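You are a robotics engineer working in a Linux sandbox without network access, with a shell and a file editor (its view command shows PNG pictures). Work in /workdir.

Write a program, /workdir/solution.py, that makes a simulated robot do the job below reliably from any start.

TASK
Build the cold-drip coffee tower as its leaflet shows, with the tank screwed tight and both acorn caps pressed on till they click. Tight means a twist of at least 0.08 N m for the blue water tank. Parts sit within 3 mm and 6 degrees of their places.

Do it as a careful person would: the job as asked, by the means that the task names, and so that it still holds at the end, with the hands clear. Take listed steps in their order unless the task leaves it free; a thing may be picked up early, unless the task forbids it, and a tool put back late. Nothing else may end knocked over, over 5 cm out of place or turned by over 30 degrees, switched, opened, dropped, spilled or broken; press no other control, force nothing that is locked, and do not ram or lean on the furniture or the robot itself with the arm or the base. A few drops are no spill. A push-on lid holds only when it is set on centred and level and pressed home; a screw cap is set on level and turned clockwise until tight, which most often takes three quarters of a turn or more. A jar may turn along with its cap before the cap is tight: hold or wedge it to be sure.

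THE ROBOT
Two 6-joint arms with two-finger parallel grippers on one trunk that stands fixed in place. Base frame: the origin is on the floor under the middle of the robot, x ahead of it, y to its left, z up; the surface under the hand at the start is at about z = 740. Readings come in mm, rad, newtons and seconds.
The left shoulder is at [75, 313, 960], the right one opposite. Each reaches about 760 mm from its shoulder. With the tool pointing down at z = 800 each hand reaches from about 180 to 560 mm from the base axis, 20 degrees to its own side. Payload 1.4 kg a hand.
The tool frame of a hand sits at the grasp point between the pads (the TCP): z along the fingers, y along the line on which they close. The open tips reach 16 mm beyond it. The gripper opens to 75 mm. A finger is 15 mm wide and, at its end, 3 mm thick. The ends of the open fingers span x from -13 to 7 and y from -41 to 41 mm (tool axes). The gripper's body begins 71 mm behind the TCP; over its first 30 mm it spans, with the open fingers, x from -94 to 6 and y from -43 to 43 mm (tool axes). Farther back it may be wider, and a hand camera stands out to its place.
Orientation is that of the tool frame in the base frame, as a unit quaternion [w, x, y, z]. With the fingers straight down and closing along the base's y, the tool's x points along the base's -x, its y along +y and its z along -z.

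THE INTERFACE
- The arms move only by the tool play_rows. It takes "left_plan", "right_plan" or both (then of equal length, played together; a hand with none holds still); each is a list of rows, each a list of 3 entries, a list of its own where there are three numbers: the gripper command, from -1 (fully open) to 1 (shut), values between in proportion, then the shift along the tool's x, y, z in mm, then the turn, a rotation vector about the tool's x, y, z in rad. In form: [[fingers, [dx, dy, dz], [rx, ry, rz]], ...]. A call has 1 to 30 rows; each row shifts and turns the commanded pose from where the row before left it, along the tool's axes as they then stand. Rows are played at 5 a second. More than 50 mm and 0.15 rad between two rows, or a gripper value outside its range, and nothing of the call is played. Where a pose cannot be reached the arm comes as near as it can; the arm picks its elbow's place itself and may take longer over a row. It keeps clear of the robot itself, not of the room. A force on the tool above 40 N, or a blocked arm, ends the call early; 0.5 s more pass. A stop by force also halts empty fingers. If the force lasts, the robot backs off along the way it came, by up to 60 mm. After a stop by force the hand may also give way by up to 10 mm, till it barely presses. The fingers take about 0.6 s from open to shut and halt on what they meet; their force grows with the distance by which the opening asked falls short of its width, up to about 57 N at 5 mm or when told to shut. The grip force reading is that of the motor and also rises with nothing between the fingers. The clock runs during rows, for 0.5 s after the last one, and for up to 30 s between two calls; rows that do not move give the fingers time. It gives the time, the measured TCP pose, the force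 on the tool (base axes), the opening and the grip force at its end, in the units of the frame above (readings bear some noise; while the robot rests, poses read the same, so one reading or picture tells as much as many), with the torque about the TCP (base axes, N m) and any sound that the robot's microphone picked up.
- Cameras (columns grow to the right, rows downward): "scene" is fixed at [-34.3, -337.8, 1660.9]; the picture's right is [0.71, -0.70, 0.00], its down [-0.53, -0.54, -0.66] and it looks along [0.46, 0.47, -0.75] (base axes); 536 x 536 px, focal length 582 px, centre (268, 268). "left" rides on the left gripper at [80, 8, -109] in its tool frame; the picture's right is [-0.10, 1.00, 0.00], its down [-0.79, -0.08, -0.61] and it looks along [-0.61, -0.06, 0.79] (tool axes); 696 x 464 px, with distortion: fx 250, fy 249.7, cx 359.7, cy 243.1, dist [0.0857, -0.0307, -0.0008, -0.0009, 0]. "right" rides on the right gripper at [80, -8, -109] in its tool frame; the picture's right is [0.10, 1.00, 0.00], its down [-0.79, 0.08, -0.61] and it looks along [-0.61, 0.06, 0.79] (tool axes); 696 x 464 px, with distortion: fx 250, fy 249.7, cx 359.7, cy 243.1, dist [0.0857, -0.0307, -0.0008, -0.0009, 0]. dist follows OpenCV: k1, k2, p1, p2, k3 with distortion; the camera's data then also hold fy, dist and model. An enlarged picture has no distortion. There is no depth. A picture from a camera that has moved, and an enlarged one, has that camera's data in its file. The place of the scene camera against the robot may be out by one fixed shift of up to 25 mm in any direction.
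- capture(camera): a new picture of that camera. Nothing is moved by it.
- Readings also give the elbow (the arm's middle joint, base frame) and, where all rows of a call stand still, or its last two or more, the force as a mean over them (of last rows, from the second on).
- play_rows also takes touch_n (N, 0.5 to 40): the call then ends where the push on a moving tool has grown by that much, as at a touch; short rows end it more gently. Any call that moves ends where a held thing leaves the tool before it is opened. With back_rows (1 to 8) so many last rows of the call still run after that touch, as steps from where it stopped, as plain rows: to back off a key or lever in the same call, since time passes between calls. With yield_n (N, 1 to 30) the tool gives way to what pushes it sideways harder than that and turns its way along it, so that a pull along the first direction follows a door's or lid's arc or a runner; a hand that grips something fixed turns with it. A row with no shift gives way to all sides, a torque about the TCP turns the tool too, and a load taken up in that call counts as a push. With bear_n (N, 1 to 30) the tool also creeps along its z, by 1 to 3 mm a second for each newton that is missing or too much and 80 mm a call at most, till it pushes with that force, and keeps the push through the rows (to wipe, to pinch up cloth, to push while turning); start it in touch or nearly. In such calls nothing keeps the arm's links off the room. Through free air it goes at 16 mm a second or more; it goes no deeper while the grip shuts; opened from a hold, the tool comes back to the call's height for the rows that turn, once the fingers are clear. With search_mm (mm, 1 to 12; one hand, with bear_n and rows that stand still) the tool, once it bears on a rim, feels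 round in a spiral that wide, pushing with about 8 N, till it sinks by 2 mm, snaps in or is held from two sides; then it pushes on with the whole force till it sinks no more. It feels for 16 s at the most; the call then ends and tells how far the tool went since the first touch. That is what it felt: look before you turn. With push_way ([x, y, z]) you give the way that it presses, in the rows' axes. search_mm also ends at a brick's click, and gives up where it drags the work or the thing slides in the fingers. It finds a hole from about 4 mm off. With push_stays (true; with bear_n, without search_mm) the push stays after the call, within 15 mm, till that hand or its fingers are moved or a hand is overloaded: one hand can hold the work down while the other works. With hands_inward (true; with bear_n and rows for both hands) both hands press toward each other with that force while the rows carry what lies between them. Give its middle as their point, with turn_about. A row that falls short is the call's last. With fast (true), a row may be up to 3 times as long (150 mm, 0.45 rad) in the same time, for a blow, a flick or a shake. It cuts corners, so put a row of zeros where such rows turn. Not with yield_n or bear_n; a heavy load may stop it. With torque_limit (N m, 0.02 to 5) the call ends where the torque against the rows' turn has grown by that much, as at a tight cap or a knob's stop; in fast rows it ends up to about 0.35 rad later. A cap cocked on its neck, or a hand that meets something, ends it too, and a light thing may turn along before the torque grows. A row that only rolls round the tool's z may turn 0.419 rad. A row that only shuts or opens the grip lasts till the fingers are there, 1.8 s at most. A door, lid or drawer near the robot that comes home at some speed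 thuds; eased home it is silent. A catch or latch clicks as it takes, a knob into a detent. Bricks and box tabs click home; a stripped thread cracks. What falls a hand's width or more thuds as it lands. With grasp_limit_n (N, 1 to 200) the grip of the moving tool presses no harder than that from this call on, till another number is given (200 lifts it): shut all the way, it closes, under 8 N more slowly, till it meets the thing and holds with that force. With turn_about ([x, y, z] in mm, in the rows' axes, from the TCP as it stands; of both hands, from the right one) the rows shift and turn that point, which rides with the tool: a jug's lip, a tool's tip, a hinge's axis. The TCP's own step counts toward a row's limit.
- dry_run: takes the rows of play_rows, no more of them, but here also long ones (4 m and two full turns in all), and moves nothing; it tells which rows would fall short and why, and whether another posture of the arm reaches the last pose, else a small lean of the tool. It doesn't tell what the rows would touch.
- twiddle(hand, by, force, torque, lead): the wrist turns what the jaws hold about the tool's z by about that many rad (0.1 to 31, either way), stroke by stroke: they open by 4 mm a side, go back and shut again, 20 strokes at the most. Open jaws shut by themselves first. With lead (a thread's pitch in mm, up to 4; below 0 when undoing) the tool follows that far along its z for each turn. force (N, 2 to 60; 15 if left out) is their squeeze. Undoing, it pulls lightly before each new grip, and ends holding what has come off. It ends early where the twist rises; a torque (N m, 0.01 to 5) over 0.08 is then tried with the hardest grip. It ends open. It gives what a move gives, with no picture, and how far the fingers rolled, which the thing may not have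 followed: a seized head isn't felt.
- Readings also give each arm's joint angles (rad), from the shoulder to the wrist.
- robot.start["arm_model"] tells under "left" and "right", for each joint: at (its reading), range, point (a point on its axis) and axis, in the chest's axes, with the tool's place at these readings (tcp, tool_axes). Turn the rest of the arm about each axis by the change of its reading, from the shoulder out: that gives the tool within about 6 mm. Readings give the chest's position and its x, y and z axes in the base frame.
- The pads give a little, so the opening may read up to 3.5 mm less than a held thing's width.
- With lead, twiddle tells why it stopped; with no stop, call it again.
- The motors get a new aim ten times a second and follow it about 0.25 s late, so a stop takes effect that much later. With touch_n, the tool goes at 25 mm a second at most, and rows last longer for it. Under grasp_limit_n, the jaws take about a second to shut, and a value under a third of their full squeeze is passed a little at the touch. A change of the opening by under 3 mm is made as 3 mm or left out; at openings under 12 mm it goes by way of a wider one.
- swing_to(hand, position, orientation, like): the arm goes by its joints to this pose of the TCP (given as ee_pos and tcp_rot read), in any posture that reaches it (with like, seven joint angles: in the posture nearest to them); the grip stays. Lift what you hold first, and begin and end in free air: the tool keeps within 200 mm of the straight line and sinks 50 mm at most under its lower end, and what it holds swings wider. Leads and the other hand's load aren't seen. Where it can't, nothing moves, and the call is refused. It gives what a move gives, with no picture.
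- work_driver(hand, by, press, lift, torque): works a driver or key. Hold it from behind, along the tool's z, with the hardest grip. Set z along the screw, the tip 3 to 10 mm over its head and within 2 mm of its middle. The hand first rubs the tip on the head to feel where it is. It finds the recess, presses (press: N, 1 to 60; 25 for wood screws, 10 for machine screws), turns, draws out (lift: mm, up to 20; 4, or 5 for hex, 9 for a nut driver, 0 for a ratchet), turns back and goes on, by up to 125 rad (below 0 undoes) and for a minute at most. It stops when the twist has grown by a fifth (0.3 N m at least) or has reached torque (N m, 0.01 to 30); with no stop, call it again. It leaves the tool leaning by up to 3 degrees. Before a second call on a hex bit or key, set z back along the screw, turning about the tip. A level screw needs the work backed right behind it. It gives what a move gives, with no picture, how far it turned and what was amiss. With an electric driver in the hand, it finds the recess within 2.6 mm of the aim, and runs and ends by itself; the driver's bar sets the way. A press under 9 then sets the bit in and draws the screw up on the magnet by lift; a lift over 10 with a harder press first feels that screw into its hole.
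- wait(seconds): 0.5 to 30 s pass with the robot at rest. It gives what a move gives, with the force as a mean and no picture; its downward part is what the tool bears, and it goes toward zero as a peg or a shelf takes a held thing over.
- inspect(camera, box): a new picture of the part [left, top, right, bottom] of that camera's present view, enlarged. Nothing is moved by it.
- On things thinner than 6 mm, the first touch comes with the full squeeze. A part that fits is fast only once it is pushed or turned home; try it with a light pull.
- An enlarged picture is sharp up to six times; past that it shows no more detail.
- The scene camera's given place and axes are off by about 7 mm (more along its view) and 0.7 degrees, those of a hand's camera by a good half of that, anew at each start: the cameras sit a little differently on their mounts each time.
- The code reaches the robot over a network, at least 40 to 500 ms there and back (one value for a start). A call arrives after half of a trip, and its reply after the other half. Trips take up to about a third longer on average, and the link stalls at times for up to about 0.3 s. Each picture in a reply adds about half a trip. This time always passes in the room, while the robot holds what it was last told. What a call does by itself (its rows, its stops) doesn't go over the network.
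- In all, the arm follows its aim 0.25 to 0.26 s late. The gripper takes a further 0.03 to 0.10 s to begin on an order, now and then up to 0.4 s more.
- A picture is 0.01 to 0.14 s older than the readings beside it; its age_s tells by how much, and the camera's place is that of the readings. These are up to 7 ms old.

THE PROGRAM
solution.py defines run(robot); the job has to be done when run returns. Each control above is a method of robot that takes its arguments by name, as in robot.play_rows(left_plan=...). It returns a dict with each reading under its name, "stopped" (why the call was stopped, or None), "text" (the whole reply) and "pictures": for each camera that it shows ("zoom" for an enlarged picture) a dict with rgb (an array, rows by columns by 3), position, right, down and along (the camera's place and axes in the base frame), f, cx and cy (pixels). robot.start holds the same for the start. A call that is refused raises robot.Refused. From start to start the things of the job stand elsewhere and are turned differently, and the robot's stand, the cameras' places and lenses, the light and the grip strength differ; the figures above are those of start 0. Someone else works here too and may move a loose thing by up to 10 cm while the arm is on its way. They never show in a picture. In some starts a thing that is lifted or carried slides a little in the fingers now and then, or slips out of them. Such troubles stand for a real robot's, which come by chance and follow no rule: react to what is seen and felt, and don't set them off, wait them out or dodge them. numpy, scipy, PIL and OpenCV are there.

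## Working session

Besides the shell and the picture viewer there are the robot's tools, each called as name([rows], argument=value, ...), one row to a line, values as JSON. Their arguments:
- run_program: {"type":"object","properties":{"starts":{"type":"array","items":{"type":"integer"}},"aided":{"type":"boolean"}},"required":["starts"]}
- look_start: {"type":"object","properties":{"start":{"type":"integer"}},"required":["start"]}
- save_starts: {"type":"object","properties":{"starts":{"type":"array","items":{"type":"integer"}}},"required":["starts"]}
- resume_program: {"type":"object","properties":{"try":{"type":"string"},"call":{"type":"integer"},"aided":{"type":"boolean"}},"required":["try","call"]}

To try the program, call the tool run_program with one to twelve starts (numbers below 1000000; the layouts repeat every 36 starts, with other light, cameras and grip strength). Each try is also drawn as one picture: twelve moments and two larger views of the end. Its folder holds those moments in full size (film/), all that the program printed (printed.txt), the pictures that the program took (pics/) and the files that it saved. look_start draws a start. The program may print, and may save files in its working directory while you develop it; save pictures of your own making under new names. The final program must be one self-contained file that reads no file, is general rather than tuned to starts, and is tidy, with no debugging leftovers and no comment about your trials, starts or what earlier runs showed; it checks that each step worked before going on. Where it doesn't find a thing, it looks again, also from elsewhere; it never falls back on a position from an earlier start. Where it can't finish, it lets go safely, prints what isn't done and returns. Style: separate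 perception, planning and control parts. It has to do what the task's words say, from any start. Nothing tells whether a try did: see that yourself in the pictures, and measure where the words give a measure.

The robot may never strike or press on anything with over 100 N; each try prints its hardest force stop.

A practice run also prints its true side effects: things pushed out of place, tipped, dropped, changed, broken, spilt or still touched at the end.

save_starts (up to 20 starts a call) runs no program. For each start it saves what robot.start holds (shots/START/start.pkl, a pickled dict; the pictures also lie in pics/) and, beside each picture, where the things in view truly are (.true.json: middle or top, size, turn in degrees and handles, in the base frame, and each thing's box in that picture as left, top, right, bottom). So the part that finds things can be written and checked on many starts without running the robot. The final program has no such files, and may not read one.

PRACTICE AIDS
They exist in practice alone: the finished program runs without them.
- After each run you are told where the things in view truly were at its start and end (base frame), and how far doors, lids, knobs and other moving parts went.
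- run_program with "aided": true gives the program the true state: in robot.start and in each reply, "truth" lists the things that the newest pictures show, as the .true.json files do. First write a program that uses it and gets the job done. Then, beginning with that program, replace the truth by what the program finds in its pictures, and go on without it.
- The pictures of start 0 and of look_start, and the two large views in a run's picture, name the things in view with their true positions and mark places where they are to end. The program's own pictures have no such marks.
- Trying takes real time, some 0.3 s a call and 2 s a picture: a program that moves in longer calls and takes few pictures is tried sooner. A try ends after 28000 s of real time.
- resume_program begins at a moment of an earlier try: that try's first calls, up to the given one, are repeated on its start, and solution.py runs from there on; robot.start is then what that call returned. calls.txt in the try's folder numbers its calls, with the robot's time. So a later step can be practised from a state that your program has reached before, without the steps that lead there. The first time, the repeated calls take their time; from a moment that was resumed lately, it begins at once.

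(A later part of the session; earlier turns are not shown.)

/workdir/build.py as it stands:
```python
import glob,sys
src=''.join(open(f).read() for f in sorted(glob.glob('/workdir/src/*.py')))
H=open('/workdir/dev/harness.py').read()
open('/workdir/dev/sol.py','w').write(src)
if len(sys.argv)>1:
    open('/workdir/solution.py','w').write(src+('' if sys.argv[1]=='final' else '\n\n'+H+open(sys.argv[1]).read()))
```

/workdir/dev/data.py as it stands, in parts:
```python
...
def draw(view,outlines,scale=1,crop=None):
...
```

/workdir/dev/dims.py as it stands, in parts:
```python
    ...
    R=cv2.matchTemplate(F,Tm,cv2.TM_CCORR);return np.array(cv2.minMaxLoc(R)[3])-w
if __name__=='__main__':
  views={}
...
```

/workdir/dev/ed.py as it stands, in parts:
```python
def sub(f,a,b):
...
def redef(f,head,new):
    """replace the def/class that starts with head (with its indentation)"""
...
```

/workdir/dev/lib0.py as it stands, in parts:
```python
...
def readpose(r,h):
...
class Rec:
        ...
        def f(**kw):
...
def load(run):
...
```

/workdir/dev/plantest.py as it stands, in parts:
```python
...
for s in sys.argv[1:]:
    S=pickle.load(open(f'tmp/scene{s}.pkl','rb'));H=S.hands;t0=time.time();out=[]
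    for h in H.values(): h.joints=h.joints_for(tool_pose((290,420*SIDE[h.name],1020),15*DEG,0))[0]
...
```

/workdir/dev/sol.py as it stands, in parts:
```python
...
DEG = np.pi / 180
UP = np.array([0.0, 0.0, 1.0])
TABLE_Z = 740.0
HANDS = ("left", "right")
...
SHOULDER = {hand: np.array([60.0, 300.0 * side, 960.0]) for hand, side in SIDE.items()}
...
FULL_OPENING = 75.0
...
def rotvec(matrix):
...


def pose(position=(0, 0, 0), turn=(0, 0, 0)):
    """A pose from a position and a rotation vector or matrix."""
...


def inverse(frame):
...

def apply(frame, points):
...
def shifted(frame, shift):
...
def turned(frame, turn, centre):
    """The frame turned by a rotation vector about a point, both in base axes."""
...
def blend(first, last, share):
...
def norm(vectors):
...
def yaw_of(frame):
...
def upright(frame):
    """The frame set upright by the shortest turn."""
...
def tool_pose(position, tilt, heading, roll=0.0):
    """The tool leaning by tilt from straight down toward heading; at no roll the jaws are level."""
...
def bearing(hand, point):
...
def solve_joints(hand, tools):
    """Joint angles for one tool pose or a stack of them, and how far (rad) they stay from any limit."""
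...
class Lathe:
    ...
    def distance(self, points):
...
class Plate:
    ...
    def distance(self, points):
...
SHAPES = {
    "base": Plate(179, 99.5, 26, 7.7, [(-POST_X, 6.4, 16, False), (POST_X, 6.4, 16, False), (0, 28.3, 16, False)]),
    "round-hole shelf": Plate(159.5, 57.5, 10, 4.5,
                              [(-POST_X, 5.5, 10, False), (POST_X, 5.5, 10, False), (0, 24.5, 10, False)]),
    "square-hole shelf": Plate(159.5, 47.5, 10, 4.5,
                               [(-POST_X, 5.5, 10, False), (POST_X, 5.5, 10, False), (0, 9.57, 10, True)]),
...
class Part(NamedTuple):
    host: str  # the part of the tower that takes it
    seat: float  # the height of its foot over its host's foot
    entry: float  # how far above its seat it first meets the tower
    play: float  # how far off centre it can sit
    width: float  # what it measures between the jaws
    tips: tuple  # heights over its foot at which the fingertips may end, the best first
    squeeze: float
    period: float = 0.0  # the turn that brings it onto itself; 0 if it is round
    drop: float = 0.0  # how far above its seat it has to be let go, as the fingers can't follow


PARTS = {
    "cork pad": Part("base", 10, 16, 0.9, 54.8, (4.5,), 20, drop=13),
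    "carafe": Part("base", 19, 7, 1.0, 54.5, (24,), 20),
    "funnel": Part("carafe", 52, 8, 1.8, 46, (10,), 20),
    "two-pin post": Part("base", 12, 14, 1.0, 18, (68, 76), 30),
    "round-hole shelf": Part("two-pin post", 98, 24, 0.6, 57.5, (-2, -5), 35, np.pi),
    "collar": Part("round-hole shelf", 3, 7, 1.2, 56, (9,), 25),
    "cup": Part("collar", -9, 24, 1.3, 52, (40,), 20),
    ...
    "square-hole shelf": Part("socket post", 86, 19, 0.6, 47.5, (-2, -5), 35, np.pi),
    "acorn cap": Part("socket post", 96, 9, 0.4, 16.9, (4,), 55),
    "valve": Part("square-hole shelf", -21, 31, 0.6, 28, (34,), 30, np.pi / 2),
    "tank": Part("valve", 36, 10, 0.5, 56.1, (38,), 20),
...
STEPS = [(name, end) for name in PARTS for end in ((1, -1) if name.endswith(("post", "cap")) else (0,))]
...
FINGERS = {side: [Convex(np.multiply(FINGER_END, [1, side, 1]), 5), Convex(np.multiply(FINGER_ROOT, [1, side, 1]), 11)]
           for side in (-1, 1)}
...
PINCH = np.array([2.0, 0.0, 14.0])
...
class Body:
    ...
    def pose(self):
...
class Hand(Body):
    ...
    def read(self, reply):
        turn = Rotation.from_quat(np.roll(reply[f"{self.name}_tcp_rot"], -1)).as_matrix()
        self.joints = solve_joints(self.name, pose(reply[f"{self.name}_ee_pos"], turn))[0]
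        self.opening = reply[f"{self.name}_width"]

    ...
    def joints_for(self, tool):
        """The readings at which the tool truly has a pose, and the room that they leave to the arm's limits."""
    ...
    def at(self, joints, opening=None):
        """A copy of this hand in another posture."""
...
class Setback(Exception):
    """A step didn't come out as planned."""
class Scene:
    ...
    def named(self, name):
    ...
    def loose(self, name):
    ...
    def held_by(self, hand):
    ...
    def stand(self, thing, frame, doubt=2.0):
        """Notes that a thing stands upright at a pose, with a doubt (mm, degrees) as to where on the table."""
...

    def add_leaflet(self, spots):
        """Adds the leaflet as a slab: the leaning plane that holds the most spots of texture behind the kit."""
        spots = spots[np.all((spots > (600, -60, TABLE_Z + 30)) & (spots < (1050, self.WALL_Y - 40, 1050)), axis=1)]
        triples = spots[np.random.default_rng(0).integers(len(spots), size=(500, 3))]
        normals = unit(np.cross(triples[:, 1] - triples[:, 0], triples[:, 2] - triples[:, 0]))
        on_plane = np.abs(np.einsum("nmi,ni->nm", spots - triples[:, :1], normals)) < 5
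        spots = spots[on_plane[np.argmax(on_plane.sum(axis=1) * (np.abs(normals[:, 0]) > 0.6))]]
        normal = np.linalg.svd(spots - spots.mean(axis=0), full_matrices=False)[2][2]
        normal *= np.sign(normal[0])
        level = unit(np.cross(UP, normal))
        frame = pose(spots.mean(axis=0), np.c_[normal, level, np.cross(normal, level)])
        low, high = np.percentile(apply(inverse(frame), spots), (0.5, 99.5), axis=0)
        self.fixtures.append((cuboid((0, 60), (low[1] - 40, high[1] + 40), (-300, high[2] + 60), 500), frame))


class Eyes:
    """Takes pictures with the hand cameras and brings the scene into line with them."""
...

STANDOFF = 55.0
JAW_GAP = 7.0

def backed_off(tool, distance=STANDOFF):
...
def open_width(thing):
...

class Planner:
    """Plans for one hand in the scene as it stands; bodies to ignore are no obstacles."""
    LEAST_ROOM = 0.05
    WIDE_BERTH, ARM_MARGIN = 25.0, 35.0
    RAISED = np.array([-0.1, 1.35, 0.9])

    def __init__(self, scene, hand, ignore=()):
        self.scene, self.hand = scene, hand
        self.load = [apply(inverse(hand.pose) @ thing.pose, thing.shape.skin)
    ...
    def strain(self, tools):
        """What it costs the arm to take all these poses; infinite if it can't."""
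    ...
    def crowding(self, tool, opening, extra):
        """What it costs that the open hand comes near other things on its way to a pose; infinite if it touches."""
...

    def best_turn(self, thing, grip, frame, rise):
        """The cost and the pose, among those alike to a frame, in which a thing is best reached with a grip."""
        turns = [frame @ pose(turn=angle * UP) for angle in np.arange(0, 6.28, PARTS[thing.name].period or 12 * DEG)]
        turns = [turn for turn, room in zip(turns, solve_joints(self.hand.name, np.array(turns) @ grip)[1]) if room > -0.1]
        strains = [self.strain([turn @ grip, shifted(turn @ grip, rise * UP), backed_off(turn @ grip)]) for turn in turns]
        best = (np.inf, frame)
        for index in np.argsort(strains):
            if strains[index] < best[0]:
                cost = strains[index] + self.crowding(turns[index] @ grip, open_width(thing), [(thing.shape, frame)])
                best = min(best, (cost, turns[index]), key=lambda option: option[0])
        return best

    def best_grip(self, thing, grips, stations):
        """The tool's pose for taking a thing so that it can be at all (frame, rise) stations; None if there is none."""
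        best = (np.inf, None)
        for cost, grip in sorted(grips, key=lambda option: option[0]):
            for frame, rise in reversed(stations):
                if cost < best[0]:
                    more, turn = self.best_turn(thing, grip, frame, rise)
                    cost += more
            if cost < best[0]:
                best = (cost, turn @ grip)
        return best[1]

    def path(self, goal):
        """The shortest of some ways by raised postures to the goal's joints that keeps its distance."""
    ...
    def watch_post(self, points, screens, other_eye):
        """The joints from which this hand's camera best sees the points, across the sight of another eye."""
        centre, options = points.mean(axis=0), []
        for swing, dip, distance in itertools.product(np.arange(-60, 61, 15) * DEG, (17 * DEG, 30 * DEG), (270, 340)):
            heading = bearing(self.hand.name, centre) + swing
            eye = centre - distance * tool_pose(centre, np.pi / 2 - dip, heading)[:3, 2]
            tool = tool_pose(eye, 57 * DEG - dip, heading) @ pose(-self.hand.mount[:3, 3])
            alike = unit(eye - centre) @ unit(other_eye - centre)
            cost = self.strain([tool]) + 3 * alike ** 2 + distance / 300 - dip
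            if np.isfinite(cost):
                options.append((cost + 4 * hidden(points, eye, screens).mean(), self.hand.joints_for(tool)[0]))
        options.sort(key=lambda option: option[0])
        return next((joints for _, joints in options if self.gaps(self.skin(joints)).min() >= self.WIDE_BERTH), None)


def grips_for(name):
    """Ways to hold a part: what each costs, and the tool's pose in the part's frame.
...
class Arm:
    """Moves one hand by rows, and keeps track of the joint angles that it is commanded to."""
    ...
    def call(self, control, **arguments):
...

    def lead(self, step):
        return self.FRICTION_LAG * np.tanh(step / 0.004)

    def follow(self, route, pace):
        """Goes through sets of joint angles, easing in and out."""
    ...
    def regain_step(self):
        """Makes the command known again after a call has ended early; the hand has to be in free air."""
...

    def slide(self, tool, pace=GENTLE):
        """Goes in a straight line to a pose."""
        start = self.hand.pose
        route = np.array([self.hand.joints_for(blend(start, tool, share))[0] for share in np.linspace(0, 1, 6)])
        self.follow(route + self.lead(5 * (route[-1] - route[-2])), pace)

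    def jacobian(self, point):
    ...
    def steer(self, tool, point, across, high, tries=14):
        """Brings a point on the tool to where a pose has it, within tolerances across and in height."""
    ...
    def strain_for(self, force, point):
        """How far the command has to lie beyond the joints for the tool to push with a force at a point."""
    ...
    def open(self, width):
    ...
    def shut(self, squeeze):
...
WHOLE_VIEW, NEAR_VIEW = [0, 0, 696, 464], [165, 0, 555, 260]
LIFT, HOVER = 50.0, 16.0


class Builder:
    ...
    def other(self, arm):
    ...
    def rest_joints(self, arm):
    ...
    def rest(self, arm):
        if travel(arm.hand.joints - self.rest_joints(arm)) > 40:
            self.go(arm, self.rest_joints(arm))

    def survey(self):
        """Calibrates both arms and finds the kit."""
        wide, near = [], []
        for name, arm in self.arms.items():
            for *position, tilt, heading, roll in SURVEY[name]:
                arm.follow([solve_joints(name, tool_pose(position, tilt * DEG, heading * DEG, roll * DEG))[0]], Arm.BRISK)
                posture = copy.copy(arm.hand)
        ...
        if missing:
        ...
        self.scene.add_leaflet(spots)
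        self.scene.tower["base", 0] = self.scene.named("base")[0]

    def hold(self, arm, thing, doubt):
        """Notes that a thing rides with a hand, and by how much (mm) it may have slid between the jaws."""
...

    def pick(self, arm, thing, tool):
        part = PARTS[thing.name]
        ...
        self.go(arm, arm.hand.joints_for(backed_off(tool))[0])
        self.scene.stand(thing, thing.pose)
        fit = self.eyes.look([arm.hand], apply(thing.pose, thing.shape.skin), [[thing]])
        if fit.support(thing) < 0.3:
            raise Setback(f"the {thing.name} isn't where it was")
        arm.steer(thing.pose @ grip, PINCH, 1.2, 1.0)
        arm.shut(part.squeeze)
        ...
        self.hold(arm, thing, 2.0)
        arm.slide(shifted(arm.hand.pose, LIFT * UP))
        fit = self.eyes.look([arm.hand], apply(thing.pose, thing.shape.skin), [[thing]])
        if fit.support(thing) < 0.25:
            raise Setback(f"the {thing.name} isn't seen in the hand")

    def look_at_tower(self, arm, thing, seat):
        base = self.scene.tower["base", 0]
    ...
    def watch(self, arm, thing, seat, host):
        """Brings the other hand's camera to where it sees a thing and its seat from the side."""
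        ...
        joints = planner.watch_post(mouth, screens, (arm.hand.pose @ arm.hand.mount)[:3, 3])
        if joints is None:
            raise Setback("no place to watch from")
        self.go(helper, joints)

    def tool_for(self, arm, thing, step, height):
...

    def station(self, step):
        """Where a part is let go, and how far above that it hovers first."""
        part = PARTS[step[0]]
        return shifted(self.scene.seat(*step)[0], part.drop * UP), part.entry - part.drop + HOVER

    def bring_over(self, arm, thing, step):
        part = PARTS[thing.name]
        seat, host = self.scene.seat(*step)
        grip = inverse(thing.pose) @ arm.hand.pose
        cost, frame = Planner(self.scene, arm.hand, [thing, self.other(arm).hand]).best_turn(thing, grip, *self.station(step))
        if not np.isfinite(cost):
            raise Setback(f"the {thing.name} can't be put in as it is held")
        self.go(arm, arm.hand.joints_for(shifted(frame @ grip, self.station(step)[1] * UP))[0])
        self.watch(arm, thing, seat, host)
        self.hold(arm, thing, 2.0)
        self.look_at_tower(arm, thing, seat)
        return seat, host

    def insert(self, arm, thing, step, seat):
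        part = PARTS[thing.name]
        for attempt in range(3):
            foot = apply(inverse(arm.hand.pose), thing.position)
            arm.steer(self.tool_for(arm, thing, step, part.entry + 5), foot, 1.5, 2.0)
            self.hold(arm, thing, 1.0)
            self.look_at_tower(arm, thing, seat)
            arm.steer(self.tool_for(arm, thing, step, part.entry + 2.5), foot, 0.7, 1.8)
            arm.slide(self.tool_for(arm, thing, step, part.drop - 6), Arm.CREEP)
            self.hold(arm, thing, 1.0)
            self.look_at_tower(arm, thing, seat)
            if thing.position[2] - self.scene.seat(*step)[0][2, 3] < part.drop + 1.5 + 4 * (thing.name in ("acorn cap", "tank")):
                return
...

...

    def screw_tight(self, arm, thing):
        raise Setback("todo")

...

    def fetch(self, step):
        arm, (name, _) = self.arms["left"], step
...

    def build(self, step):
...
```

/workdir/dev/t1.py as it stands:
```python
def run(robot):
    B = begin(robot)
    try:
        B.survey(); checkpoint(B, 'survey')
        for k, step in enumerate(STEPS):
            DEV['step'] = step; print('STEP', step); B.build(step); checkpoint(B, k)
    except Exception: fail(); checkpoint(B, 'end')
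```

```bash
cd /workdir && python3 - <<'E'
import sys; sys.path.insert(0,'dev')
from ed import *
sub('30','''    drop: float = 0.0  # how far above its seat it has to be let go, as the fingers can't follow
''','''    rim: float = -np.inf  # the height over its seated foot at which the fingertips would meet the tower
''')
sub('30','drop=13','rim=16')
sub('30','56, (9,), 25)','56, (9,), 25, rim=7)')
sub('30','(4,), 55)','(4,), 55, rim=0)')
sub('30','30, np.pi / 2)','30, np.pi / 2, rim=31)')
sub('50','''class Planner:''','''def tip_height(name, grip):
    """How high over a part's foot the fingertips end with a grip on it."""
    return min(apply(grip, FINGERS[side][0].skin + (0, side * PARTS[name].width / 2, 0))[:, 2].min() for side in FINGERS)


def drop_height(name, grip):
    """How far above its seat a part has to be let go because the fingers can't follow it."""
    return max(PARTS[name].rim + 1 - tip_height(name, grip), 0.0)


class Station(NamedTuple):
    """A place at which a thing is taken or let go, and how far it goes straight up from there."""
    frame: np.ndarray
    rise: float
    in_tower: bool = False


class Planner:''')
redef('50','    def best_turn','''
    def best_turn(self, thing, grip, station):
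        """The cost and the tool's pose for the turn of a thing at a station that suits a grip best."""
        top = station.frame[:3, 3] + station.rise * UP
        frame = shifted(station.frame, station.in_tower * (drop_height(thing.name, grip) + 1) * UP)
        extra = [] if thing.parent is self.hand else [(thing.shape, frame)]
        turns = np.arange(0, 6.28, PARTS[thing.name].period or 12 * DEG)
        tools = np.array([frame @ pose(turn=angle * UP) @ grip for angle in turns])
        tools = tools[solve_joints(self.hand.name, tools)[1] > -0.15]
        strains = [self.strain([tool, shifted(tool, top - frame[:3, 3]), backed_off(tool)]) for tool in tools]
        best = (np.inf, None)
        for index in np.argsort(strains):
            if strains[index] < best[0]:
                cost = strains[index] + self.crowding(tools[index], open_width(thing), extra)
                best = min(best, (cost, tools[index]), key=lambda option: option[0])
        return best
''')
redef('50','    def best_grip','''
    def best_grip(self, thing, destination=None):
        """The tool's pose for taking a thing so that it can be brought to a station; None if there is none."""
        best = (np.inf, None)
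        for cost, grip in sorted(grips_for(thing.name), key=lambda option: option[0]):
            if cost < best[0]:
                taking, tool = self.best_turn(thing, grip, Station(thing.pose, LIFT))
                cost += taking
                if destination and cost < best[0]:
                    cost += self.best_turn(thing, grip, destination)[0]
                best = min(best, (cost, tool), key=lambda option: option[0])
        return best[1]

    def free_spots(self, thing):
        """Stations on the table with room around them for a thing, the roomiest and nearest to the left arm first."""
        spots = np.array(list(itertools.product(range(360, 600, 20), range(-140, 640, 20), [TABLE_Z + 8.0])))
        room = np.min([shape.distance(apply(inverse(frame), spots)) for shape, frame in self.obstacles[1:]], axis=0)
        room -= thing.shape.radius
        merits = np.minimum(room, 40) - 0.1 * norm(spots - SHOULDER["left"]) - 0.1 * norm(spots - thing.position)
        return [Station(pose(spots[index] - 8 * UP), LIFT) for index in np.argsort(-merits) if room[index] > 12]

    def hook(self, shelf, pull):
        """The pose in which the shut fingertips reach into a shelf's middle hole to draw it along; None if there is none."""
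        best = (np.inf, None)
        for tilt, swing in itertools.product(np.arange(20, 56, 5) * DEG, np.arange(-30, 31, 10) * DEG):
            tool = tool_pose(shelf.position + 3 * UP, tilt, bearing(self.hand.name, shelf.position) + swing) @ pose((-5, 0, -16))
            cost = self.strain([tool, shifted(tool, 30 * UP), shifted(tool, pull)]) + tilt ** 2
            if cost < best[0]:
                cost += sum(self.crowding(shifted(tool, share * pull), 0, []) for share in (0, 0.5, 1))
                best = min(best, (cost, tool), key=lambda option: option[0])
        return best[1]

    def swing(self, thing, way):
        """How far the hand can circle a thing that it holds, counter-clockwise (way 1) or clockwise (-1)."""
        angle = 0.0
        while abs(angle) < 100 * DEG:
            tool = turned(self.hand.pose, (angle + way * 5 * DEG) * UP, thing.position)
            if self.strain([tool]) > 1.5 or self.crowding(tool, open_width(thing), []) > 1:
                break
            angle += way * 5 * DEG
        return angle
''')
sub('50','STANDOFF = 55.0\n','STANDOFF, LIFT, HOVER = 55.0, 50.0, 16.0\n')
sub('50','(17 * DEG, 30 * DEG), (270, 340))','np.array([15, 28, 40]) * DEG, (270, 340, 430))')
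sub('70','LIFT, HOVER = 50.0, 16.0\n','')
redef('70','    def station','''
    def station(self, step):
        return Station(self.scene.seat(*step)[0], PARTS[step[0]].entry + HOVER, True)

    def carry(self, arm, thing, station):
        """Brings a held thing over a station."""
        grip = inverse(thing.pose) @ arm.hand.pose
        tool = Planner(self.scene, arm.hand, [thing, self.other(arm).hand]).best_turn(thing, grip, station)[1]
        if tool is None:
            raise Setback(f"the {thing.name} can't be put down as it is held")
        rise = station.frame[2, 3] + station.rise - (tool @ inverse(grip))[2, 3]
        self.go(arm, arm.hand.joints_for(shifted(tool, rise * UP))[0])

    def set_down(self, arm, thing, station):
        """Stands a held thing on the table."""
        self.carry(arm, thing, station)
        self.check_held(arm, thing)
        frame = pose(station.frame[:3, 3], upright(thing.pose)[:3, :3])
        tool = frame @ inverse(thing.pose) @ arm.hand.pose
        arm.steer(shifted(tool, 5 * UP), PINCH, 3, 2)
        arm.slide(shifted(tool, -4 * UP), Arm.CREEP)
        arm.open(open_width(thing))
        self.scene.stand(thing, frame)
        arm.slide(backed_off(arm.hand.pose))
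''')
redef('70','    def bring_over','''
    def bring_over(self, arm, thing, step):
        seat, host = self.scene.seat(*step)
        self.carry(arm, thing, self.station(step))
        self.watch(arm, thing, seat, host)
        self.hold(arm, thing, 2.0)
        self.look_at_tower(arm, thing, seat)
        return seat, host
''')
sub('70','step, part.drop - 6)','step, drop - 6)')
sub('70','part.drop + 1.5','drop + 1.5')
sub('70','''            foot = apply(inverse(arm.hand.pose), thing.position)
''','''            foot = apply(inverse(arm.hand.pose), thing.position)
            drop = drop_height(thing.name, inverse(thing.pose) @ arm.hand.pose)
''')
sub('70','''        arm.slide(shifted(arm.hand.pose, LIFT * UP))
''','''        arm.slide(shifted(arm.hand.pose, LIFT * UP))
        self.check_held(arm, thing)

    def check_held(self, arm, thing):
        self.hold(arm, thing, 2.0)
''')
redef('70','    def fetch','''
    def draw_nearer(self, arm, shelf):
        """Draws a shelf along its tray toward the robot."""
        pull = 80 * shelf.pose[:3, 1] * np.sign(shelf.pose[:3, 1] @ (SHOULDER[arm.hand.name] - shelf.position))
        tool = Planner(self.scene, arm.hand, [shelf]).hook(shelf, pull)
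        if tool is None:
            raise Setback(f"the {shelf.name} is out of reach")
        grip = inverse(shelf.pose) @ tool
        arm.jaws = -1.0
        self.go(arm, arm.hand.joints_for(shifted(tool, 35 * UP))[0])
        self.check_standing(arm, shelf)
        arm.shut(10)
        arm.steer(shifted(shelf.pose @ grip, 14 * UP), PINCH, 1.5, 3)
        arm.steer(shelf.pose @ grip, PINCH, 3, 1.5, tries=4)
        arm.slide(shifted(shelf.pose @ grip, pull))
        self.scene.stand(shelf, shifted(shelf.pose, pull))
        arm.slide(shifted(arm.hand.pose, 45 * UP))
        arm.open(FULL_OPENING)
        self.check_standing(arm, shelf, 6)

    def relay(self, thing, step):
        """Brings a thing to where the left hand can take it."""
        name, end = step
        if name.endswith("shelf"):
            return self.draw_nearer(self.arms["left"], thing)
        if name.endswith("post"):
            if end < 0:
                raise Setback(f"the {name} is out of reach")
            self.build((name, -end))
            post = self.scene.tower.pop((name, -end))
            return self.scene.stand(post, post.pose)
        for arm in reversed(self.arms.values()):
            planner = Planner(self.scene, arm.hand, [thing, self.other(arm).hand])
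            for station in planner.free_spots(thing)[:40] if planner.best_grip(thing) is not None else []:
                tool = planner.best_grip(thing, station)
                if tool is not None:
                    self.pick(arm, thing, tool)
                    return self.set_down(arm, thing, station)
        raise Setback(f"the {name} is out of reach")

    def fetch(self, step):
        """Takes the part for a step into a hand that can put it in."""
        for _ in range(3):
            things = sorted(self.scene.loose(step[0]), key=lambda thing: norm(thing.position - SHOULDER["left"]))
            for arm, thing in itertools.product(self.arms.values(), things):
                tool = Planner(self.scene, arm.hand, [thing, self.other(arm).hand]).best_grip(thing, self.station(step))
                if tool is not None:
                    self.pick(arm, thing, tool)
                    return arm, thing
            self.relay(things[0], step)
        raise Setback(f"the {step[0]} is out of reach")
''')
sub('70','''        self.scene.stand(thing, thing.pose)
        fit = self.eyes.look([arm.hand], apply(thing.pose, thing.shape.skin), [[thing]])
        if fit.support(thing) < 0.3:
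            raise Setback(f"the {thing.name} isn't where it was")
''','''        self.check_standing(arm, thing)
''')
sub('70','''    def pick(''','''    def check_standing(self, arm, thing, doubt=2.0):
        self.scene.stand(thing, thing.pose, doubt)
        fit = self.eyes.look([arm.hand], apply(thing.pose, thing.shape.skin), [[thing]])
        if fit.support(thing) < 0.3:
            raise Setback(f"the {thing.name} isn't where it was")

    def pick(''')
redef('70','    def go','''
    def travel(self, arm, joints):
        """Takes an arm to a posture through free air."""
        arm.regain_step()
        route = Planner(self.scene, arm.hand).path(joints)
        if route is None:
            raise Setback(f"no free way for the {arm.hand.name} arm")
        arm.follow(route, Arm.BRISK)
        arm.hand.deviation = np.zeros(6)

    def go(self, arm, joints):
        """Takes an arm to a posture once the other one is out of its way."""
        self.rest(self.other(arm))
        self.travel(arm, joints)
''')
sub('70','self.go(arm, self.rest_joints(arm))','self.travel(arm, self.rest_joints(arm))')
sub('70','self.go(helper, joints)','self.travel(helper, joints)')
sub('70','''        if joints is None:
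            raise Setback("no place to watch from")
''','''        if joints is None:
            raise Setback("no place to watch from")
        helper.jaws = -1.0
''')
sub('70','''        self.scene.tower["base", 0] = self.scene.named("base")[0]
''','''        self.scene.begin_tower()
''')
sub('44','''    def add_leaflet(''','''    def begin_tower(self):
        """Makes the base the tower's first part, with its end 1 to the left."""
        base = self.tower["base", 0] = self.named("base")[0]
        self.stand(base, pose(base.position, yaw_of(base.pose) % np.pi * UP))

    def add_leaflet(''')
sub('60','''    def slide(self, tool, pace=GENTLE):
        """Goes in a straight line to a pose."""
        start = self.hand.pose
        route = np.array([self.hand.joints_for(blend(start, tool, share))[0] for share in np.linspace(0, 1, 6)])
        self.follow(route + self.lead(5 * (route[-1] - route[-2])), pace)
''','''    def trace(self, tools, pace, push=0.0):
        """Goes through poses, leading each joint by its friction, with a downward push (N)."""
        route = np.array([self.hand.joints_for(tool)[0] for tool in tools])
        lead = self.FRICTION_LAG * np.tanh(np.gradient(route, axis=0) * len(route) / 0.005)
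        self.follow(route + lead + self.strain_for(-push * UP, PINCH), pace)

    def slide(self, tool, pace=GENTLE):
        """Goes in a straight line to a pose."""
        self.trace([blend(self.hand.pose, tool, share) for share in np.linspace(0, 1, 6)], pace)

    def circle(self, tool, centre, first, last, pace, push=0.0):
        """Goes through the turns of a pose about the upright through a centre."""
        self.trace([turned(tool, angle * UP, centre) for angle in np.linspace(first, last, 20)], pace, push)
''')
redef('60','    def lead','')
redef('70','    def screw_tight','''
    def screw_tight(self, arm, tank):
        planner = Planner(self.scene, arm.hand, [tank])
        first, last = planner.swing(tank, 1), planner.swing(tank, -1)
        tool, centre, angle = arm.hand.pose, tank.position, 0.0
        print("   swing", first / DEG, last / DEG)
        base = self.scene.tower["base", 0]
        yaw = yaw_of(base.pose)
        for stroke in range(9):
            for goal in np.linspace(angle, last, int((angle - last) / (15 * DEG)) + 2)[1:]:
                arm.circle(tool, centre, angle, goal, Arm.GENTLE * 1.5, 3.0)
                angle = goal
                reply = arm.call("wait", seconds=0.5)
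                print("   turn %.0f" % (angle / DEG), rotvec(arm.hand.pose @ inverse(turned(tool, angle * UP, centre))) / DEG, tank.position - centre,
                      reply.get("left_moment"), reply.get("left_wrist_force"))
            self.hold(arm, tank, 1.0)
            self.look_at_tower(arm, tank, tank.pose)
            print("   base turned", (yaw_of(base.pose) - yaw) / DEG)
            if abs(yaw_of(base.pose) - yaw) > 4 * DEG:
                return
            tool = shifted(tool, tank.position - centre)
            centre = tank.position
            arm.follow([arm.hand.joints], Arm.GENTLE)
            arm.open(open_width(tank))
            arm.circle(tool, centre, last, first, Arm.BRISK)
            arm.steer(turned(tool, first * UP, centre), PINCH, 1.2, 2.0)
            arm.shut(8)
            angle = first
''')
E
cat > dev/mock.py <<'E'
import sys; sys.path.insert(0,'/workdir/dev')
from data import *
import sol,traceback,glob
class U(pickle.Unpickler):
    def persistent_load(s,k): return SHAPES[k]
def undump(f): return U(open(f,'rb')).load()
START=pickle.load(open('/workdir/shots/0/start.pkl','rb'))
rng=np.random.default_rng(0)
class Fake:
    Refused=RuntimeError
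    def __init__(s): s.start=START;s.T={h:lib0.readpose(START,h) for h in HANDS};s.w={h:75. for h in HANDS};s.t=0;s.worst=(99,)
    def reply(s):
        r=dict(stopped=None,text='a click')
        for h,T in s.T.items(): r[h+'_ee_pos']=T[:3,3];r[h+'_tcp_rot']=np.roll(Rotation.from_matrix(T[:3,:3]).as_quat(),1);r[h+'_width']=s.w[h];r[h+'_moment']=[0,0,0];r[h+'_wrist_force']=[0,0,0]
        return r
    def wait(s,**k): return s.reply()
    def play_rows(s,**k):
        for h in HANDS:
            for g,d,w in k.get(h+'_plan',[]):
                assert norm(np.array(d))<=50 and norm(np.array(w))<=0.15,'row too long'
                s.T[h]=s.T[h]@pose(d,w);s.t+=0.2
                assert solve_joints(h,s.T[h])[1]>0,'unreachable row'
                H=s.B.hands[h];p=apply(H.at(solve_joints(h,s.T[h])[0]).pose,PINCH)
                near=[PARTS[t.name].width for t in s.B.scene.things if t.name==s.name and norm((t.position-p)[:2])<8 and -5<(p-t.position)[2]<t.shape.height+5]
                s.w[h]=max([(1-g)*37.5]+near+[PARTS[t.name].width for t in s.B.scene.held_by(H)])
        s.t+=0.7;return s.reply()
class FakeFit:
    def support(s,b): return 0.8
def look(self,hands,points,groups,*a,**k):
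    t=groups[-1][-1]
    if isinstance(t.parent,Hand): t.deviation=rng.normal(0,0.1,6)
    return FakeFit()
Eyes.look=look;Arm.FRICTION_LAG=np.zeros(6);Arm.strain_for=lambda s,f,p:np.zeros(6)
def desc(T): return '%.0f/%+.0f'%(np.degrees(np.arccos(-T[2,2])),np.degrees(np.arctan2(T[1,2],T[0,2])))
def play(S,label,verbose=True):
    R=Fake();B=R.B=Builder(R);B.scene=B.eyes.scene=S;B.hands=S.hands;S.begin_tower();log=[];t0=time.time()
    for t in S.things: t.shape=SHAPES[t.name]
    for n,a in B.arms.items(): a.hand,a.hands=S.hands[n],list(S.hands.values());a.hand.read(START)
    pick=B.pick;draw=B.draw_nearer
    B.pick=lambda arm,thing,tool:(log.append(thing.name[:3]+arm.hand.name[0].upper()+desc(tool)),pick(arm,thing,tool))
    B.draw_nearer=lambda *a:(log.append('DRAW'),draw(*a))
    sol.print=lambda *a,**k:None
    try:
        for step in STEPS: R.name=step[0];B.build(step)
        print(label,'ok %.0fs cpu %.0f'%(R.t,time.time()-t0),' '.join(l for l in log if verbose or l[3]!='L'))
    except Exception as e: print(label,'FAIL',step,repr(e),[f.name for f in traceback.extract_tb(e.__traceback__)][1:],' '.join(log[-3:]))
if __name__=='__main__':
    for s in sys.argv[1:]: play(pickle.load(open(f'tmp/scene{s}.pkl','rb')),s)
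E
python3 build.py; (python3 dev/mock.py 2 3 4 5 6 7 > tmp/a.txt 2>&1 & python3 dev/mock.py 8 9 10 11 12 13 > tmp/b.txt 2>&1; wait); cat tmp/a.txt tmp/b.txt
```

```text
2 ok 712s cpu 15 corL15/+36 carL15/+24 funL15/+12 twoL50/-21 twoL55/-33 rouL15/-84 colL20/+0 cupL20/-12 filL25/-24 disL25/-36 socL65/-57 socR50/+15 squL20/+56 acoL35/-48 acoL25/-36 valL30/-55 tanL35/-36 lidL40/-60
3 ok 711s cpu 13 corL15/+24 carL15/+36 funL20/+24 twoL40/-26 twoL50/-26 rouL17/+41 colL20/+0 cupL25/-12 filL25/-24 disL25/-36 socL60/-50 socR60/+10 squL32/+44 acoL35/-48 acoL30/-48 valL35/-46 tanL40/-36 lidL40/-60
4 ok 754s cpu 15 corL30/+84 carL15/+36 funL15/+24 twoL70/-25 twoL70/-37 rouL15/+95 colL20/+12 cupL20/+0 filL25/-12 disL20/-36 socR65/+23 socL30/-14 socR60/+11 DRAW squL20/-45 acoL25/-36 acoL35/-48 valL30/-27 tanL35/-36 lidL40/-48
5 ok 736s cpu 14 corL15/+48 carL15/+24 funL15/+12 twoL55/-25 twoL60/-25 rouL7/+4 colL20/+0 cupL25/-12 filL25/-36 disL25/-36 socL70/-37 socR60/+11 DRAW squL20/-46 acoL25/-48 acoL35/-48 valL35/-18 tanL35/-36 lidL45/-48
6 ok 718s cpu 14 corL30/+84 carL15/+24 funL15/+12 twoL55/-29 twoL55/-41 rouL15/+86 colL20/+0 cupL25/-12 filL25/-24 disL25/-48 socL65/-65 socL70/-77 squL20/-54 acoL25/-24 acoL40/-48 valL35/-34 tanL35/-48 lidL40/-60
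7 ok 740s cpu 14 corL10/+24 carL10/+36 funL10/+24 twoL35/-27 twoL40/-27 rouL15/+76 colL15/+12 cupL15/-12 filL20/-24 disL15/-36 socL50/-39 socL60/-15 squL32/+55 acoL25/-36 acoL25/-48 valL25/-12 tanL30/-36 lidL30/-48
8 ok 723s cpu 14 corL10/+12 carL10/+36 funL10/+12 twoL40/-32 twoL45/-32 rouL15/+80 colL10/+12 cupL15/-12 filL15/-36 disL15/-36 socL50/-56 socL65/-8 squL20/+40 acoL25/-48 acoL35/-12 valL25/-6 tanL25/-36 lidL40/-48
9 ok 739s cpu 15 corL10/+12 carL10/+24 funL10/+0 twoL40/-21 twoL45/-33 rouL0/+78 colL10/-12 cupL10/+0 filL15/-36 disL15/-36 socL45/-33 socL55/-57 squL30/+78 acoL20/-60 acoL45/+12 valL20/-14 tanL25/-36 lidL50/-48
10 ok 758s cpu 17 corL35/+72 carL15/+24 funL15/+12 twoL50/-33 twoL55/-57 rouL13/+2 colL20/+12 cupL20/-12 filL25/-24 disL25/-36 socR60/+15 socL30/-16 socR60/+15 DRAW DRAW squL20/-48 acoL30/-48 acoL35/-12 valL30/-22 tanL35/-36 lidL40/-48
11 ok 715s cpu 13 corL10/+24 carL10/+24 funL10/+12 twoL40/-9 twoL45/-21 rouL15/+80 colL10/+12 cupL15/-12 filL15/-24 disL15/-36 socL45/-21 socL50/-33 squL13/-10 acoL20/-48 acoL25/-60 valL25/-23 tanL25/-36 lidL45/-60
12 ok 704s cpu 13 corL35/+72 carL20/+24 funL20/+24 twoL55/-25 twoL60/-25 rouL15/-78 colL25/+12 cupL25/-12 filL25/-24 disL30/-36 socR65/+23 socR55/+11 squL32/-57 acoL30/-48 acoL40/-48 valL35/-37 tanL40/-36 lidL50/-48
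13 ok 714s cpu 13 corL20/+0 carL10/+24 funL15/+12 twoL60/-13 twoL65/-25 rouL15/+87 colL15/+0 cupL20/-24 filL20/-24 disL20/-36 socL70/-37 socR55/+11 squL20/+47 acoL30/-36 acoL25/-12 valL30/-44 tanL35/-36 lidL40/-60
```

```bash
cd /workdir && python3 build.py dev/t1.py; cat > dev/tails.sh <<'E'
#!/bin/bash
# usage: tails.sh run [lines]
for d in /workdir/runs/$1_start*; do echo "== $(basename $d)"; grep -E "TEXT" $d/out.txt | cut -c1-260 | head -${3:-8}; tac $d/out.txt | sed '/^STEP/q' | tac | tail -${2:-6} | cut -c1-300; done
E
chmod +x dev/tails.sh
```

```text
(no output)
```

run_program(starts=[8,9,5,2], aided=true)

```text
start 8: the program ran to its end; ended at 967 s after 667 calls; force stops 0; side effects: tower valve is still touched; picture: runs/012_start8/film.png
truly, at the start (base frame, mm): tower base middle [494.0, 203.0, 753.0], turned -108.0 degrees; cork pad middle [337.0, 610.0, 756.0], turned -89.0 degrees; small carafe middle [329.0, 480.0, 770.0], turned -82.0 degrees; carafe funnel middle [446.0, 365.0, 750.0], turned -111.0 degrees; two-pin post middle [601.0, 19.0, 809.0], turned -92.0 degrees; two-pin post middle [599.0, -41.0, 809.0], turned -92.0 degrees; round-hole shelf middle [489.0, 508.0, 757.0], turned -100.0 degrees; brass collar middle [365.0, 328.0, 747.0], turned -75.0 degrees; amber brew cup middle [355.0, 217.0, 770.0], turned -85.0 degrees; stemmed filter middle [358.0, 129.0, 765.0], turned -75.0 degrees; drip dish middle [356.0, 57.0, 747.0], turned -118.0 degrees; socket post middle [597.0, -101.0, 798.0], turned -92.0 degrees; socket post middle [594.0, -161.0, 798.0], turned -92.0 degrees; square-hole shelf middle [580.0, 492.0, 757.0], turned -100.0 degrees; drip valve middle [505.0, 52.0, 772.0], turned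 -111.0 degrees; tank lid middle [425.0, -206.0, 752.0], turned -122.0 degrees
truly, at the end (base frame, mm): tower base middle [494.0, 203.0, 753.0], turned -108.0 degrees; cork pad middle [494.0, 204.0, 754.0], turned -113.0 degrees; small carafe middle [494.0, 204.0, 789.0], turned -130.0 degrees; carafe funnel middle [493.0, 204.0, 821.0], turned -135.0 degrees; two-pin post middle [520.0, 263.0, 814.0], turned -58.0 degrees; two-pin post middle [481.0, 141.0, 814.0], turned -83.0 degrees; round-hole shelf middle [506.0, 201.0, 855.0], turned -108.0 degrees; brass collar middle [506.0, 201.0, 861.0], turned -99.0 degrees; amber brew cup middle [507.0, 201.0, 874.0], turned -84.0 degrees; stemmed filter middle [507.0, 202.0, 873.0], turned -62.0 degrees; drip dish middle [511.0, 200.0, 905.0], turned -92.0 degrees; socket post middle [533.0, 259.0, 912.0], turned -31.0 degrees; socket post middle [493.0, 137.0, 912.0], turned -108.0 degrees; square-hole shelf middle [518.0, 197.0, 950.0], turned -108.0 degrees; drip valve middle [514.0, 199.0, 972.0], turned -108.0 degrees; tank lid middle [425.0, -206.0, 752.0], turned -122.0 degrees

start 9: the program ran to its end; ended at 465 s after 380 calls; force stops 0; side effects: tower cup is still touched; picture: runs/012_start9/film.png
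truly, at the start (base frame, mm): tower base middle [489.0, 217.0, 753.0], turned -82.0 degrees; cork pad middle [384.0, 612.0, 756.0], turned -79.0 degrees; small carafe middle [400.0, 477.0, 770.0], turned -79.0 degrees; carafe funnel middle [483.0, 356.0, 750.0], turned -90.0 degrees; two-pin post middle [642.0, 77.0, 809.0], turned -93.0 degrees; two-pin post middle [639.0, 17.0, 809.0], turned -93.0 degrees; round-hole shelf middle [508.0, 489.0, 757.0], turned -102.0 degrees; brass collar middle [358.0, 303.0, 747.0], turned -87.0 degrees; amber brew cup middle [362.0, 217.0, 770.0], turned -83.0 degrees; stemmed filter middle [351.0, 151.0, 765.0], turned -80.0 degrees; drip dish middle [413.0, 49.0, 747.0], turned -119.0 degrees; socket post middle [636.0, -43.0, 798.0], turned -93.0 degrees; socket post middle [633.0, -103.0, 798.0], turned -93.0 degrees; square-hole shelf middle [599.0, 470.0, 757.0], turned -102.0 degrees; tank lid middle [512.0, -198.0, 752.0], turned -110.0 degrees; acorn cap middle [506.0, -101.0, 750.0], turned -85.0 degrees
truly, at the end (base frame, mm): tower base middle [489.0, 217.0, 753.0], turned -82.0 degrees; cork pad middle [489.0, 218.0, 754.0], turned -101.0 degrees; small carafe middle [488.0, 218.0, 789.0], turned -113.0 degrees; carafe funnel middle [487.0, 219.0, 821.0], turned -99.0 degrees; two-pin post middle [485.0, 280.0, 814.0], turned -93.0 degrees; two-pin post middle [503.0, 153.0, 814.0], turned -91.0 degrees; round-hole shelf middle [499.0, 216.0, 855.0], turned 98.0 degrees; brass collar middle [504.0, 212.0, 866.0], turned -123.0 degrees; amber brew cup middle [502.0, 215.0, 893.0], turned -90.0 degrees; stemmed filter middle [351.0, 151.0, 765.0], turned -80.0 degrees; drip dish middle [413.0, 49.0, 747.0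], turned -119.0 degrees; socket post middle [635.0, -43.0, 798.0], turned -92.0 degrees; socket post middle [632.0, -103.0, 798.0], turned -92.0 degrees; square-hole shelf middle [599.0, 470.0, 757.0], turned -102.0 degrees; drip valve middle [493.0, 63.0, 772.0], turned -89.0 degrees; tank lid middle [512.0, -198.0, 752.0], turned -110.0 degrees

start 5: the program ran to its end; ended at 369 s after 241 calls; force stops 0; side effects: none; picture: runs/012_start5/film.png
truly, at the start (base frame, mm): tower base middle [552.0, 235.0, 753.0], turned -78.0 degrees; cork pad middle [356.0, 594.0, 756.0], turned -108.0 degrees; small carafe middle [394.0, 483.0, 770.0], turned -100.0 degrees; carafe funnel middle [449.0, 393.0, 750.0], turned -89.0 degrees; two-pin post middle [682.0, 43.0, 809.0], turned -85.0 degrees; two-pin post middle [687.0, -17.0, 809.0], turned -85.0 degrees; round-hole shelf middle [525.0, 450.0, 757.0], turned -86.0 degrees; brass collar middle [379.0, 313.0, 747.0], turned -118.0 degrees; amber brew cup middle [411.0, 201.0, 770.0], turned -98.0 degrees; stemmed filter middle [328.0, 148.0, 765.0], turned -55.0 degrees; drip dish middle [377.0, 66.0, 747.0], turned -85.0 degrees; socket post middle [692.0, -77.0, 798.0], turned -85.0 degrees; socket post middle [697.0, -136.0, 798.0], turned -85.0 degrees; square-hole shelf middle [618.0, 456.0, 757.0], turned -86.0 degrees; drip valve middle [471.0, 19.0, 772.0], turned -78.0 degrees; tank lid middle [498.0, -181.0, 752.0], turned -84.0 degrees
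truly, at the end (base frame, mm): tower base middle [552.0, 235.0, 753.0], turned -78.0 degrees; cork pad middle [552.0, 236.0, 754.0], turned -162.0 degrees; small carafe middle [551.0, 236.0, 789.0], turned -131.0 degrees; carafe funnel middle [551.0, 236.0, 821.0], turned -108.0 degrees; two-pin post middle [539.0, 298.0, 813.0], turned -67.0 degrees; two-pin post middle [565.0, 173.0, 813.0], turned -89.0 degrees; round-hole shelf middle [552.0, 235.0, 855.0], turned -78.0 degrees; brass collar middle [445.0, 298.0, 747.0], turned -120.0 degrees; amber brew cup middle [411.0, 201.0, 770.0], turned -98.0 degrees; stemmed filter middle [328.0, 148.0, 765.0], turned -55.0 degrees; drip dish middle [377.0, 66.0, 747.0], turned -85.0 degrees; socket post middle [690.0, -76.0, 798.0], turned -83.0 degrees; socket post middle [696.0, -136.0, 798.0], turned -83.0 degrees; square-hole shelf middle [618.0, 456.0, 757.0], turned -86.0 degrees; drip valve middle [471.0, 19.0, 772.0], turned -78.0 degrees; tank lid middle [498.0, -181.0, 752.0], turned -84.0 degrees

start 2: the program ran to its end; ended at 719 s after 567 calls; force stops 0; side effects: tower cap0 is still touched; picture: runs/012_start2/film.png
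truly, at the start (base frame, mm): tower base middle [538.0, 176.0, 753.0], turned -119.0 degrees; cork pad middle [409.0, 579.0, 756.0], turned -118.0 degrees; small carafe middle [396.0, 490.0, 770.0], turned -115.0 degrees; carafe funnel middle [356.0, 390.0, 750.0], turned -74.0 degrees; two-pin post middle [646.0, 20.0, 809.0], turned -93.0 degrees; two-pin post middle [642.0, -40.0, 809.0], turned -93.0 degrees; round-hole shelf middle [500.0, 432.0, 757.0], turned -84.0 degrees; brass collar middle [365.0, 308.0, 747.0], turned -86.0 degrees; amber brew cup middle [378.0, 223.0, 770.0], turned -78.0 degrees; stemmed filter middle [381.0, 151.0, 765.0], turned -115.0 degrees; drip dish middle [391.0, 43.0, 747.0], turned -66.0 degrees; socket post middle [639.0, -100.0, 798.0], turned -93.0 degrees; socket post middle [636.0, -160.0, 798.0], turned -93.0 degrees; square-hole shelf middle [593.0, 442.0, 757.0], turned -84.0 degrees; drip valve middle [494.0, 2.0, 772.0], turned -85.0 degrees; tank lid middle [335.0, -105.0, 752.0], turned -118.0 degrees
truly, at the end (base frame, mm): tower base middle [538.0, 176.0, 753.0], turned -119.0 degrees; cork pad middle [538.0, 177.0, 754.0], turned -165.0 degrees; small carafe middle [538.0, 176.0, 789.0], turned -150.0 degrees; carafe funnel middle [538.0, 176.0, 821.0], turned -97.0 degrees; two-pin post middle [573.0, 230.0, 813.0], turned -84.0 degrees; two-pin post middle [510.0, 119.0, 813.0], turned -69.0 degrees; round-hole shelf middle [544.0, 173.0, 855.0], turned 60.0 degrees; brass collar middle [545.0, 173.0, 861.0], turned -97.0 degrees; amber brew cup middle [546.0, 173.0, 874.0], turned -76.0 degrees; stemmed filter middle [547.0, 174.0, 873.0], turned -101.0 degrees; drip dish middle [548.0, 172.0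, 906.0], turned -42.0 degrees; socket post middle [579.0, 227.0, 913.0], turned -48.0 degrees; socket post middle [516.0, 116.0, 913.0], turned -61.0 degrees; square-hole shelf middle [550.0, 170.0, 951.0], turned -120.0 degrees; drip valve middle [494.0, 2.0, 772.0], turned -85.0 degrees; tank lid middle [335.0, -105.0, 752.0], turned -118.0 degrees
```

```bash
cd /workdir; dev/tails.sh 012 10
```

```text
== 012_start2
   TEXT 510 None ['heard: snap']
   steer 3 True [-0.6  0.3 -1.8] rot [-0.1  0.3 -0. ]
  look 90 c547 t700 cpu0.4 acorn c sup 0.76 moved [-0.7  0.5  0.1  0.4  0.7 -0. ] tower 0 0 0 0 0 0 42 0 82 0 68 28 20 88 58 off seat [ 0.  -0.2 12.1] tilt 1.1 hand 0.7 1.1
   steer 5 True [-0.5  0.1  0.4] rot [-0.1 -0.1  0.1]
  look 91 c555 t708 cpu0.5 acorn c sup 0.76 moved [-0.5 -0.   0.2  0.3  0.5 -0.1] tower 0 0 0 0 0 0 68 34 58 0 57 33 17 29 2 off seat [11.9 -5.3  9. ] tilt 3.8 hand 1.3 1.2
   steer 3 True [-0.1  0.8 -1.9] rot [-0.2  0.5 -0.1]
  look 92 c560 t712 cpu0.4 acorn c sup 0.72 moved [ 0.4 -0.  -0.2  0.1  0.2  0. ] tower 0 0 0 0 0 0 45 0 78 25 66 28 25 88 62 off seat [ 3.1 -0.7 11.5] tilt 0.7 hand 0.6 1.1
   steer 4 True [-0.6  0.1 -1.4] rot [-0.2 -0.1  0. ]
  look 93 c567 t719 cpu0.4 acorn c sup 0.55 moved [ 0.6  0.   0.6 -0.5 -0.9  0.1] tower 0 0 0 0 0 0 69 36 69 0 61 45 25 30 2 off seat [12.8 -4.8  8.9] tilt 5.0 hand 1.4 1.0
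FAIL Setback("the acorn cap doesn't go in") [('run', 1753), ('build', 1660), ('insert', 1555)]
CHECKPOINT end call 567 t 719.0 cpu 70
== 012_start5
STEP ('collar', 0)
  look 37 c241 t368 cpu0.1 collar sup 0.03 moved [-1.3  0.5 -0.1  0.   0.   0. ] hand 0.6
FAIL Setback("the collar isn't where it was") [('run', 1753), ('build', 1658), ('fetch', 1652), ('pick', 1463), ('check_standing', 1456)]
CHECKPOINT end call 241 t 368.4 cpu 44
== 012_start8
   TEXT 555 None ['heard: snap']
   TEXT 598 None ['heard: snap']
   steer 3 True [-0.8  0.6 -0.4] rot [ 0.2  0.2 -0.1]
  look 100 c638 t932 cpu0.6 valve sup 0.55 moved [0.  1.7 1.  0.1 0.3 0.3] tower 0 0 0 0 0 0 65 0 81 39 73 88 68 92 82 65 off seat [ 4.   0.6 36.9] tilt 0.6 hand 1.6 1.6
   steer 14 True [-0.1 -0.3  0.5] rot [-0.5 -0.4  0.1]
  look 101 c655 t951 cpu0.6 valve sup 0.47 moved [-2.  -0.4 -0.5  0.1  1.  -0.2] tower 0 0 0 0 0 0 6 0 33 30 23 17 20 43 19 22 off seat [10.4 -1.7 20.7] tilt 5.0 hand 1.1 0.9
   steer 3 True [-0.5  1.  -0.1] rot [-0.  0. -0.]
  look 102 c660 t957 cpu0.6 valve sup 0.54 moved [ 0.8 -0.6  0.5 -0.2  0.2  0. ] tower 0 0 0 0 0 0 71 0 74 42 68 86 21 59 82 44 off seat [ 8.5 -2.4 37.1] tilt 0.3 hand 1.0 1.9
   steer 4 True [-0.3  0.3 -1. ] rot [-0.1 -0.2  0.1]
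  look 103 c667 t966 cpu0.6 valve sup 0.58 moved [-3.1 -1.2  0.6 -0.1  1.3 -0.3] tower 0 0 0 0 0 0 14 0 16 28 27 25 26 39 13 16 off seat [ 6.4 -1.9 23.2] tilt 5.1 hand 1.8 1.0
FAIL Setback("the valve doesn't go in") [('run', 1753), ('build', 1660), ('insert', 1555)]
CHECKPOINT end call 667 t 966.3 cpu 75
== 012_start9
   steer 6 True [1.2 0.2 1.9] rot [-0.2 -0.6  0. ]
  look 56 c359 t443 cpu0.4 cup sup 0.64 moved [-0.3  0.6 -0.3 -0.1  0.1  0. ] tower 44 24 66 72 65 32 86 20 off seat [ 0.4  2.8 31.1] tilt 0.6 hand 2.1 2.3
   steer 3 True [0.2 0.4 0.5] rot [-0.4 -0.2 -0.1]
  look 57 c365 t450 cpu0.4 cup sup 0.58 moved [-3.9  0.3  0.9 -0.1  4.4  0.4] tower 26 12 35 20 42 30 37 22 off seat [ 2.6  4.2 17.1] tilt 1.3 hand 2.4 1.7
   steer 4 True [0.7 0.7 1.3] rot [-0.2 -0.3  0. ]
  look 58 c371 t455 cpu0.4 cup sup 0.63 moved [ 0.7  0.  -0.7  0.   0.  -0.2] tower 62 6 60 70 65 58 87 16 off seat [ 2.6 -1.1 29.8] tilt 0.4 hand 2.4 3.4
   steer 6 True [-0.2  0.6  0.4] rot [-0.2 -0.5 -0. ]
  look 59 c380 t464 cpu0.4 cup sup 0.43 moved [-3.9 -0.7  0.3  0.5  4.8  0.2] tower 22 6 24 18 25 24 48 24 off seat [ 9.8  1.3 14.2] tilt 0.7 hand 1.6 1.9
FAIL Setback("the cup doesn't go in") [('run', 1753), ('build', 1660), ('insert', 1555)]
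CHECKPOINT end call 380 t 464.5 cpu 54
```

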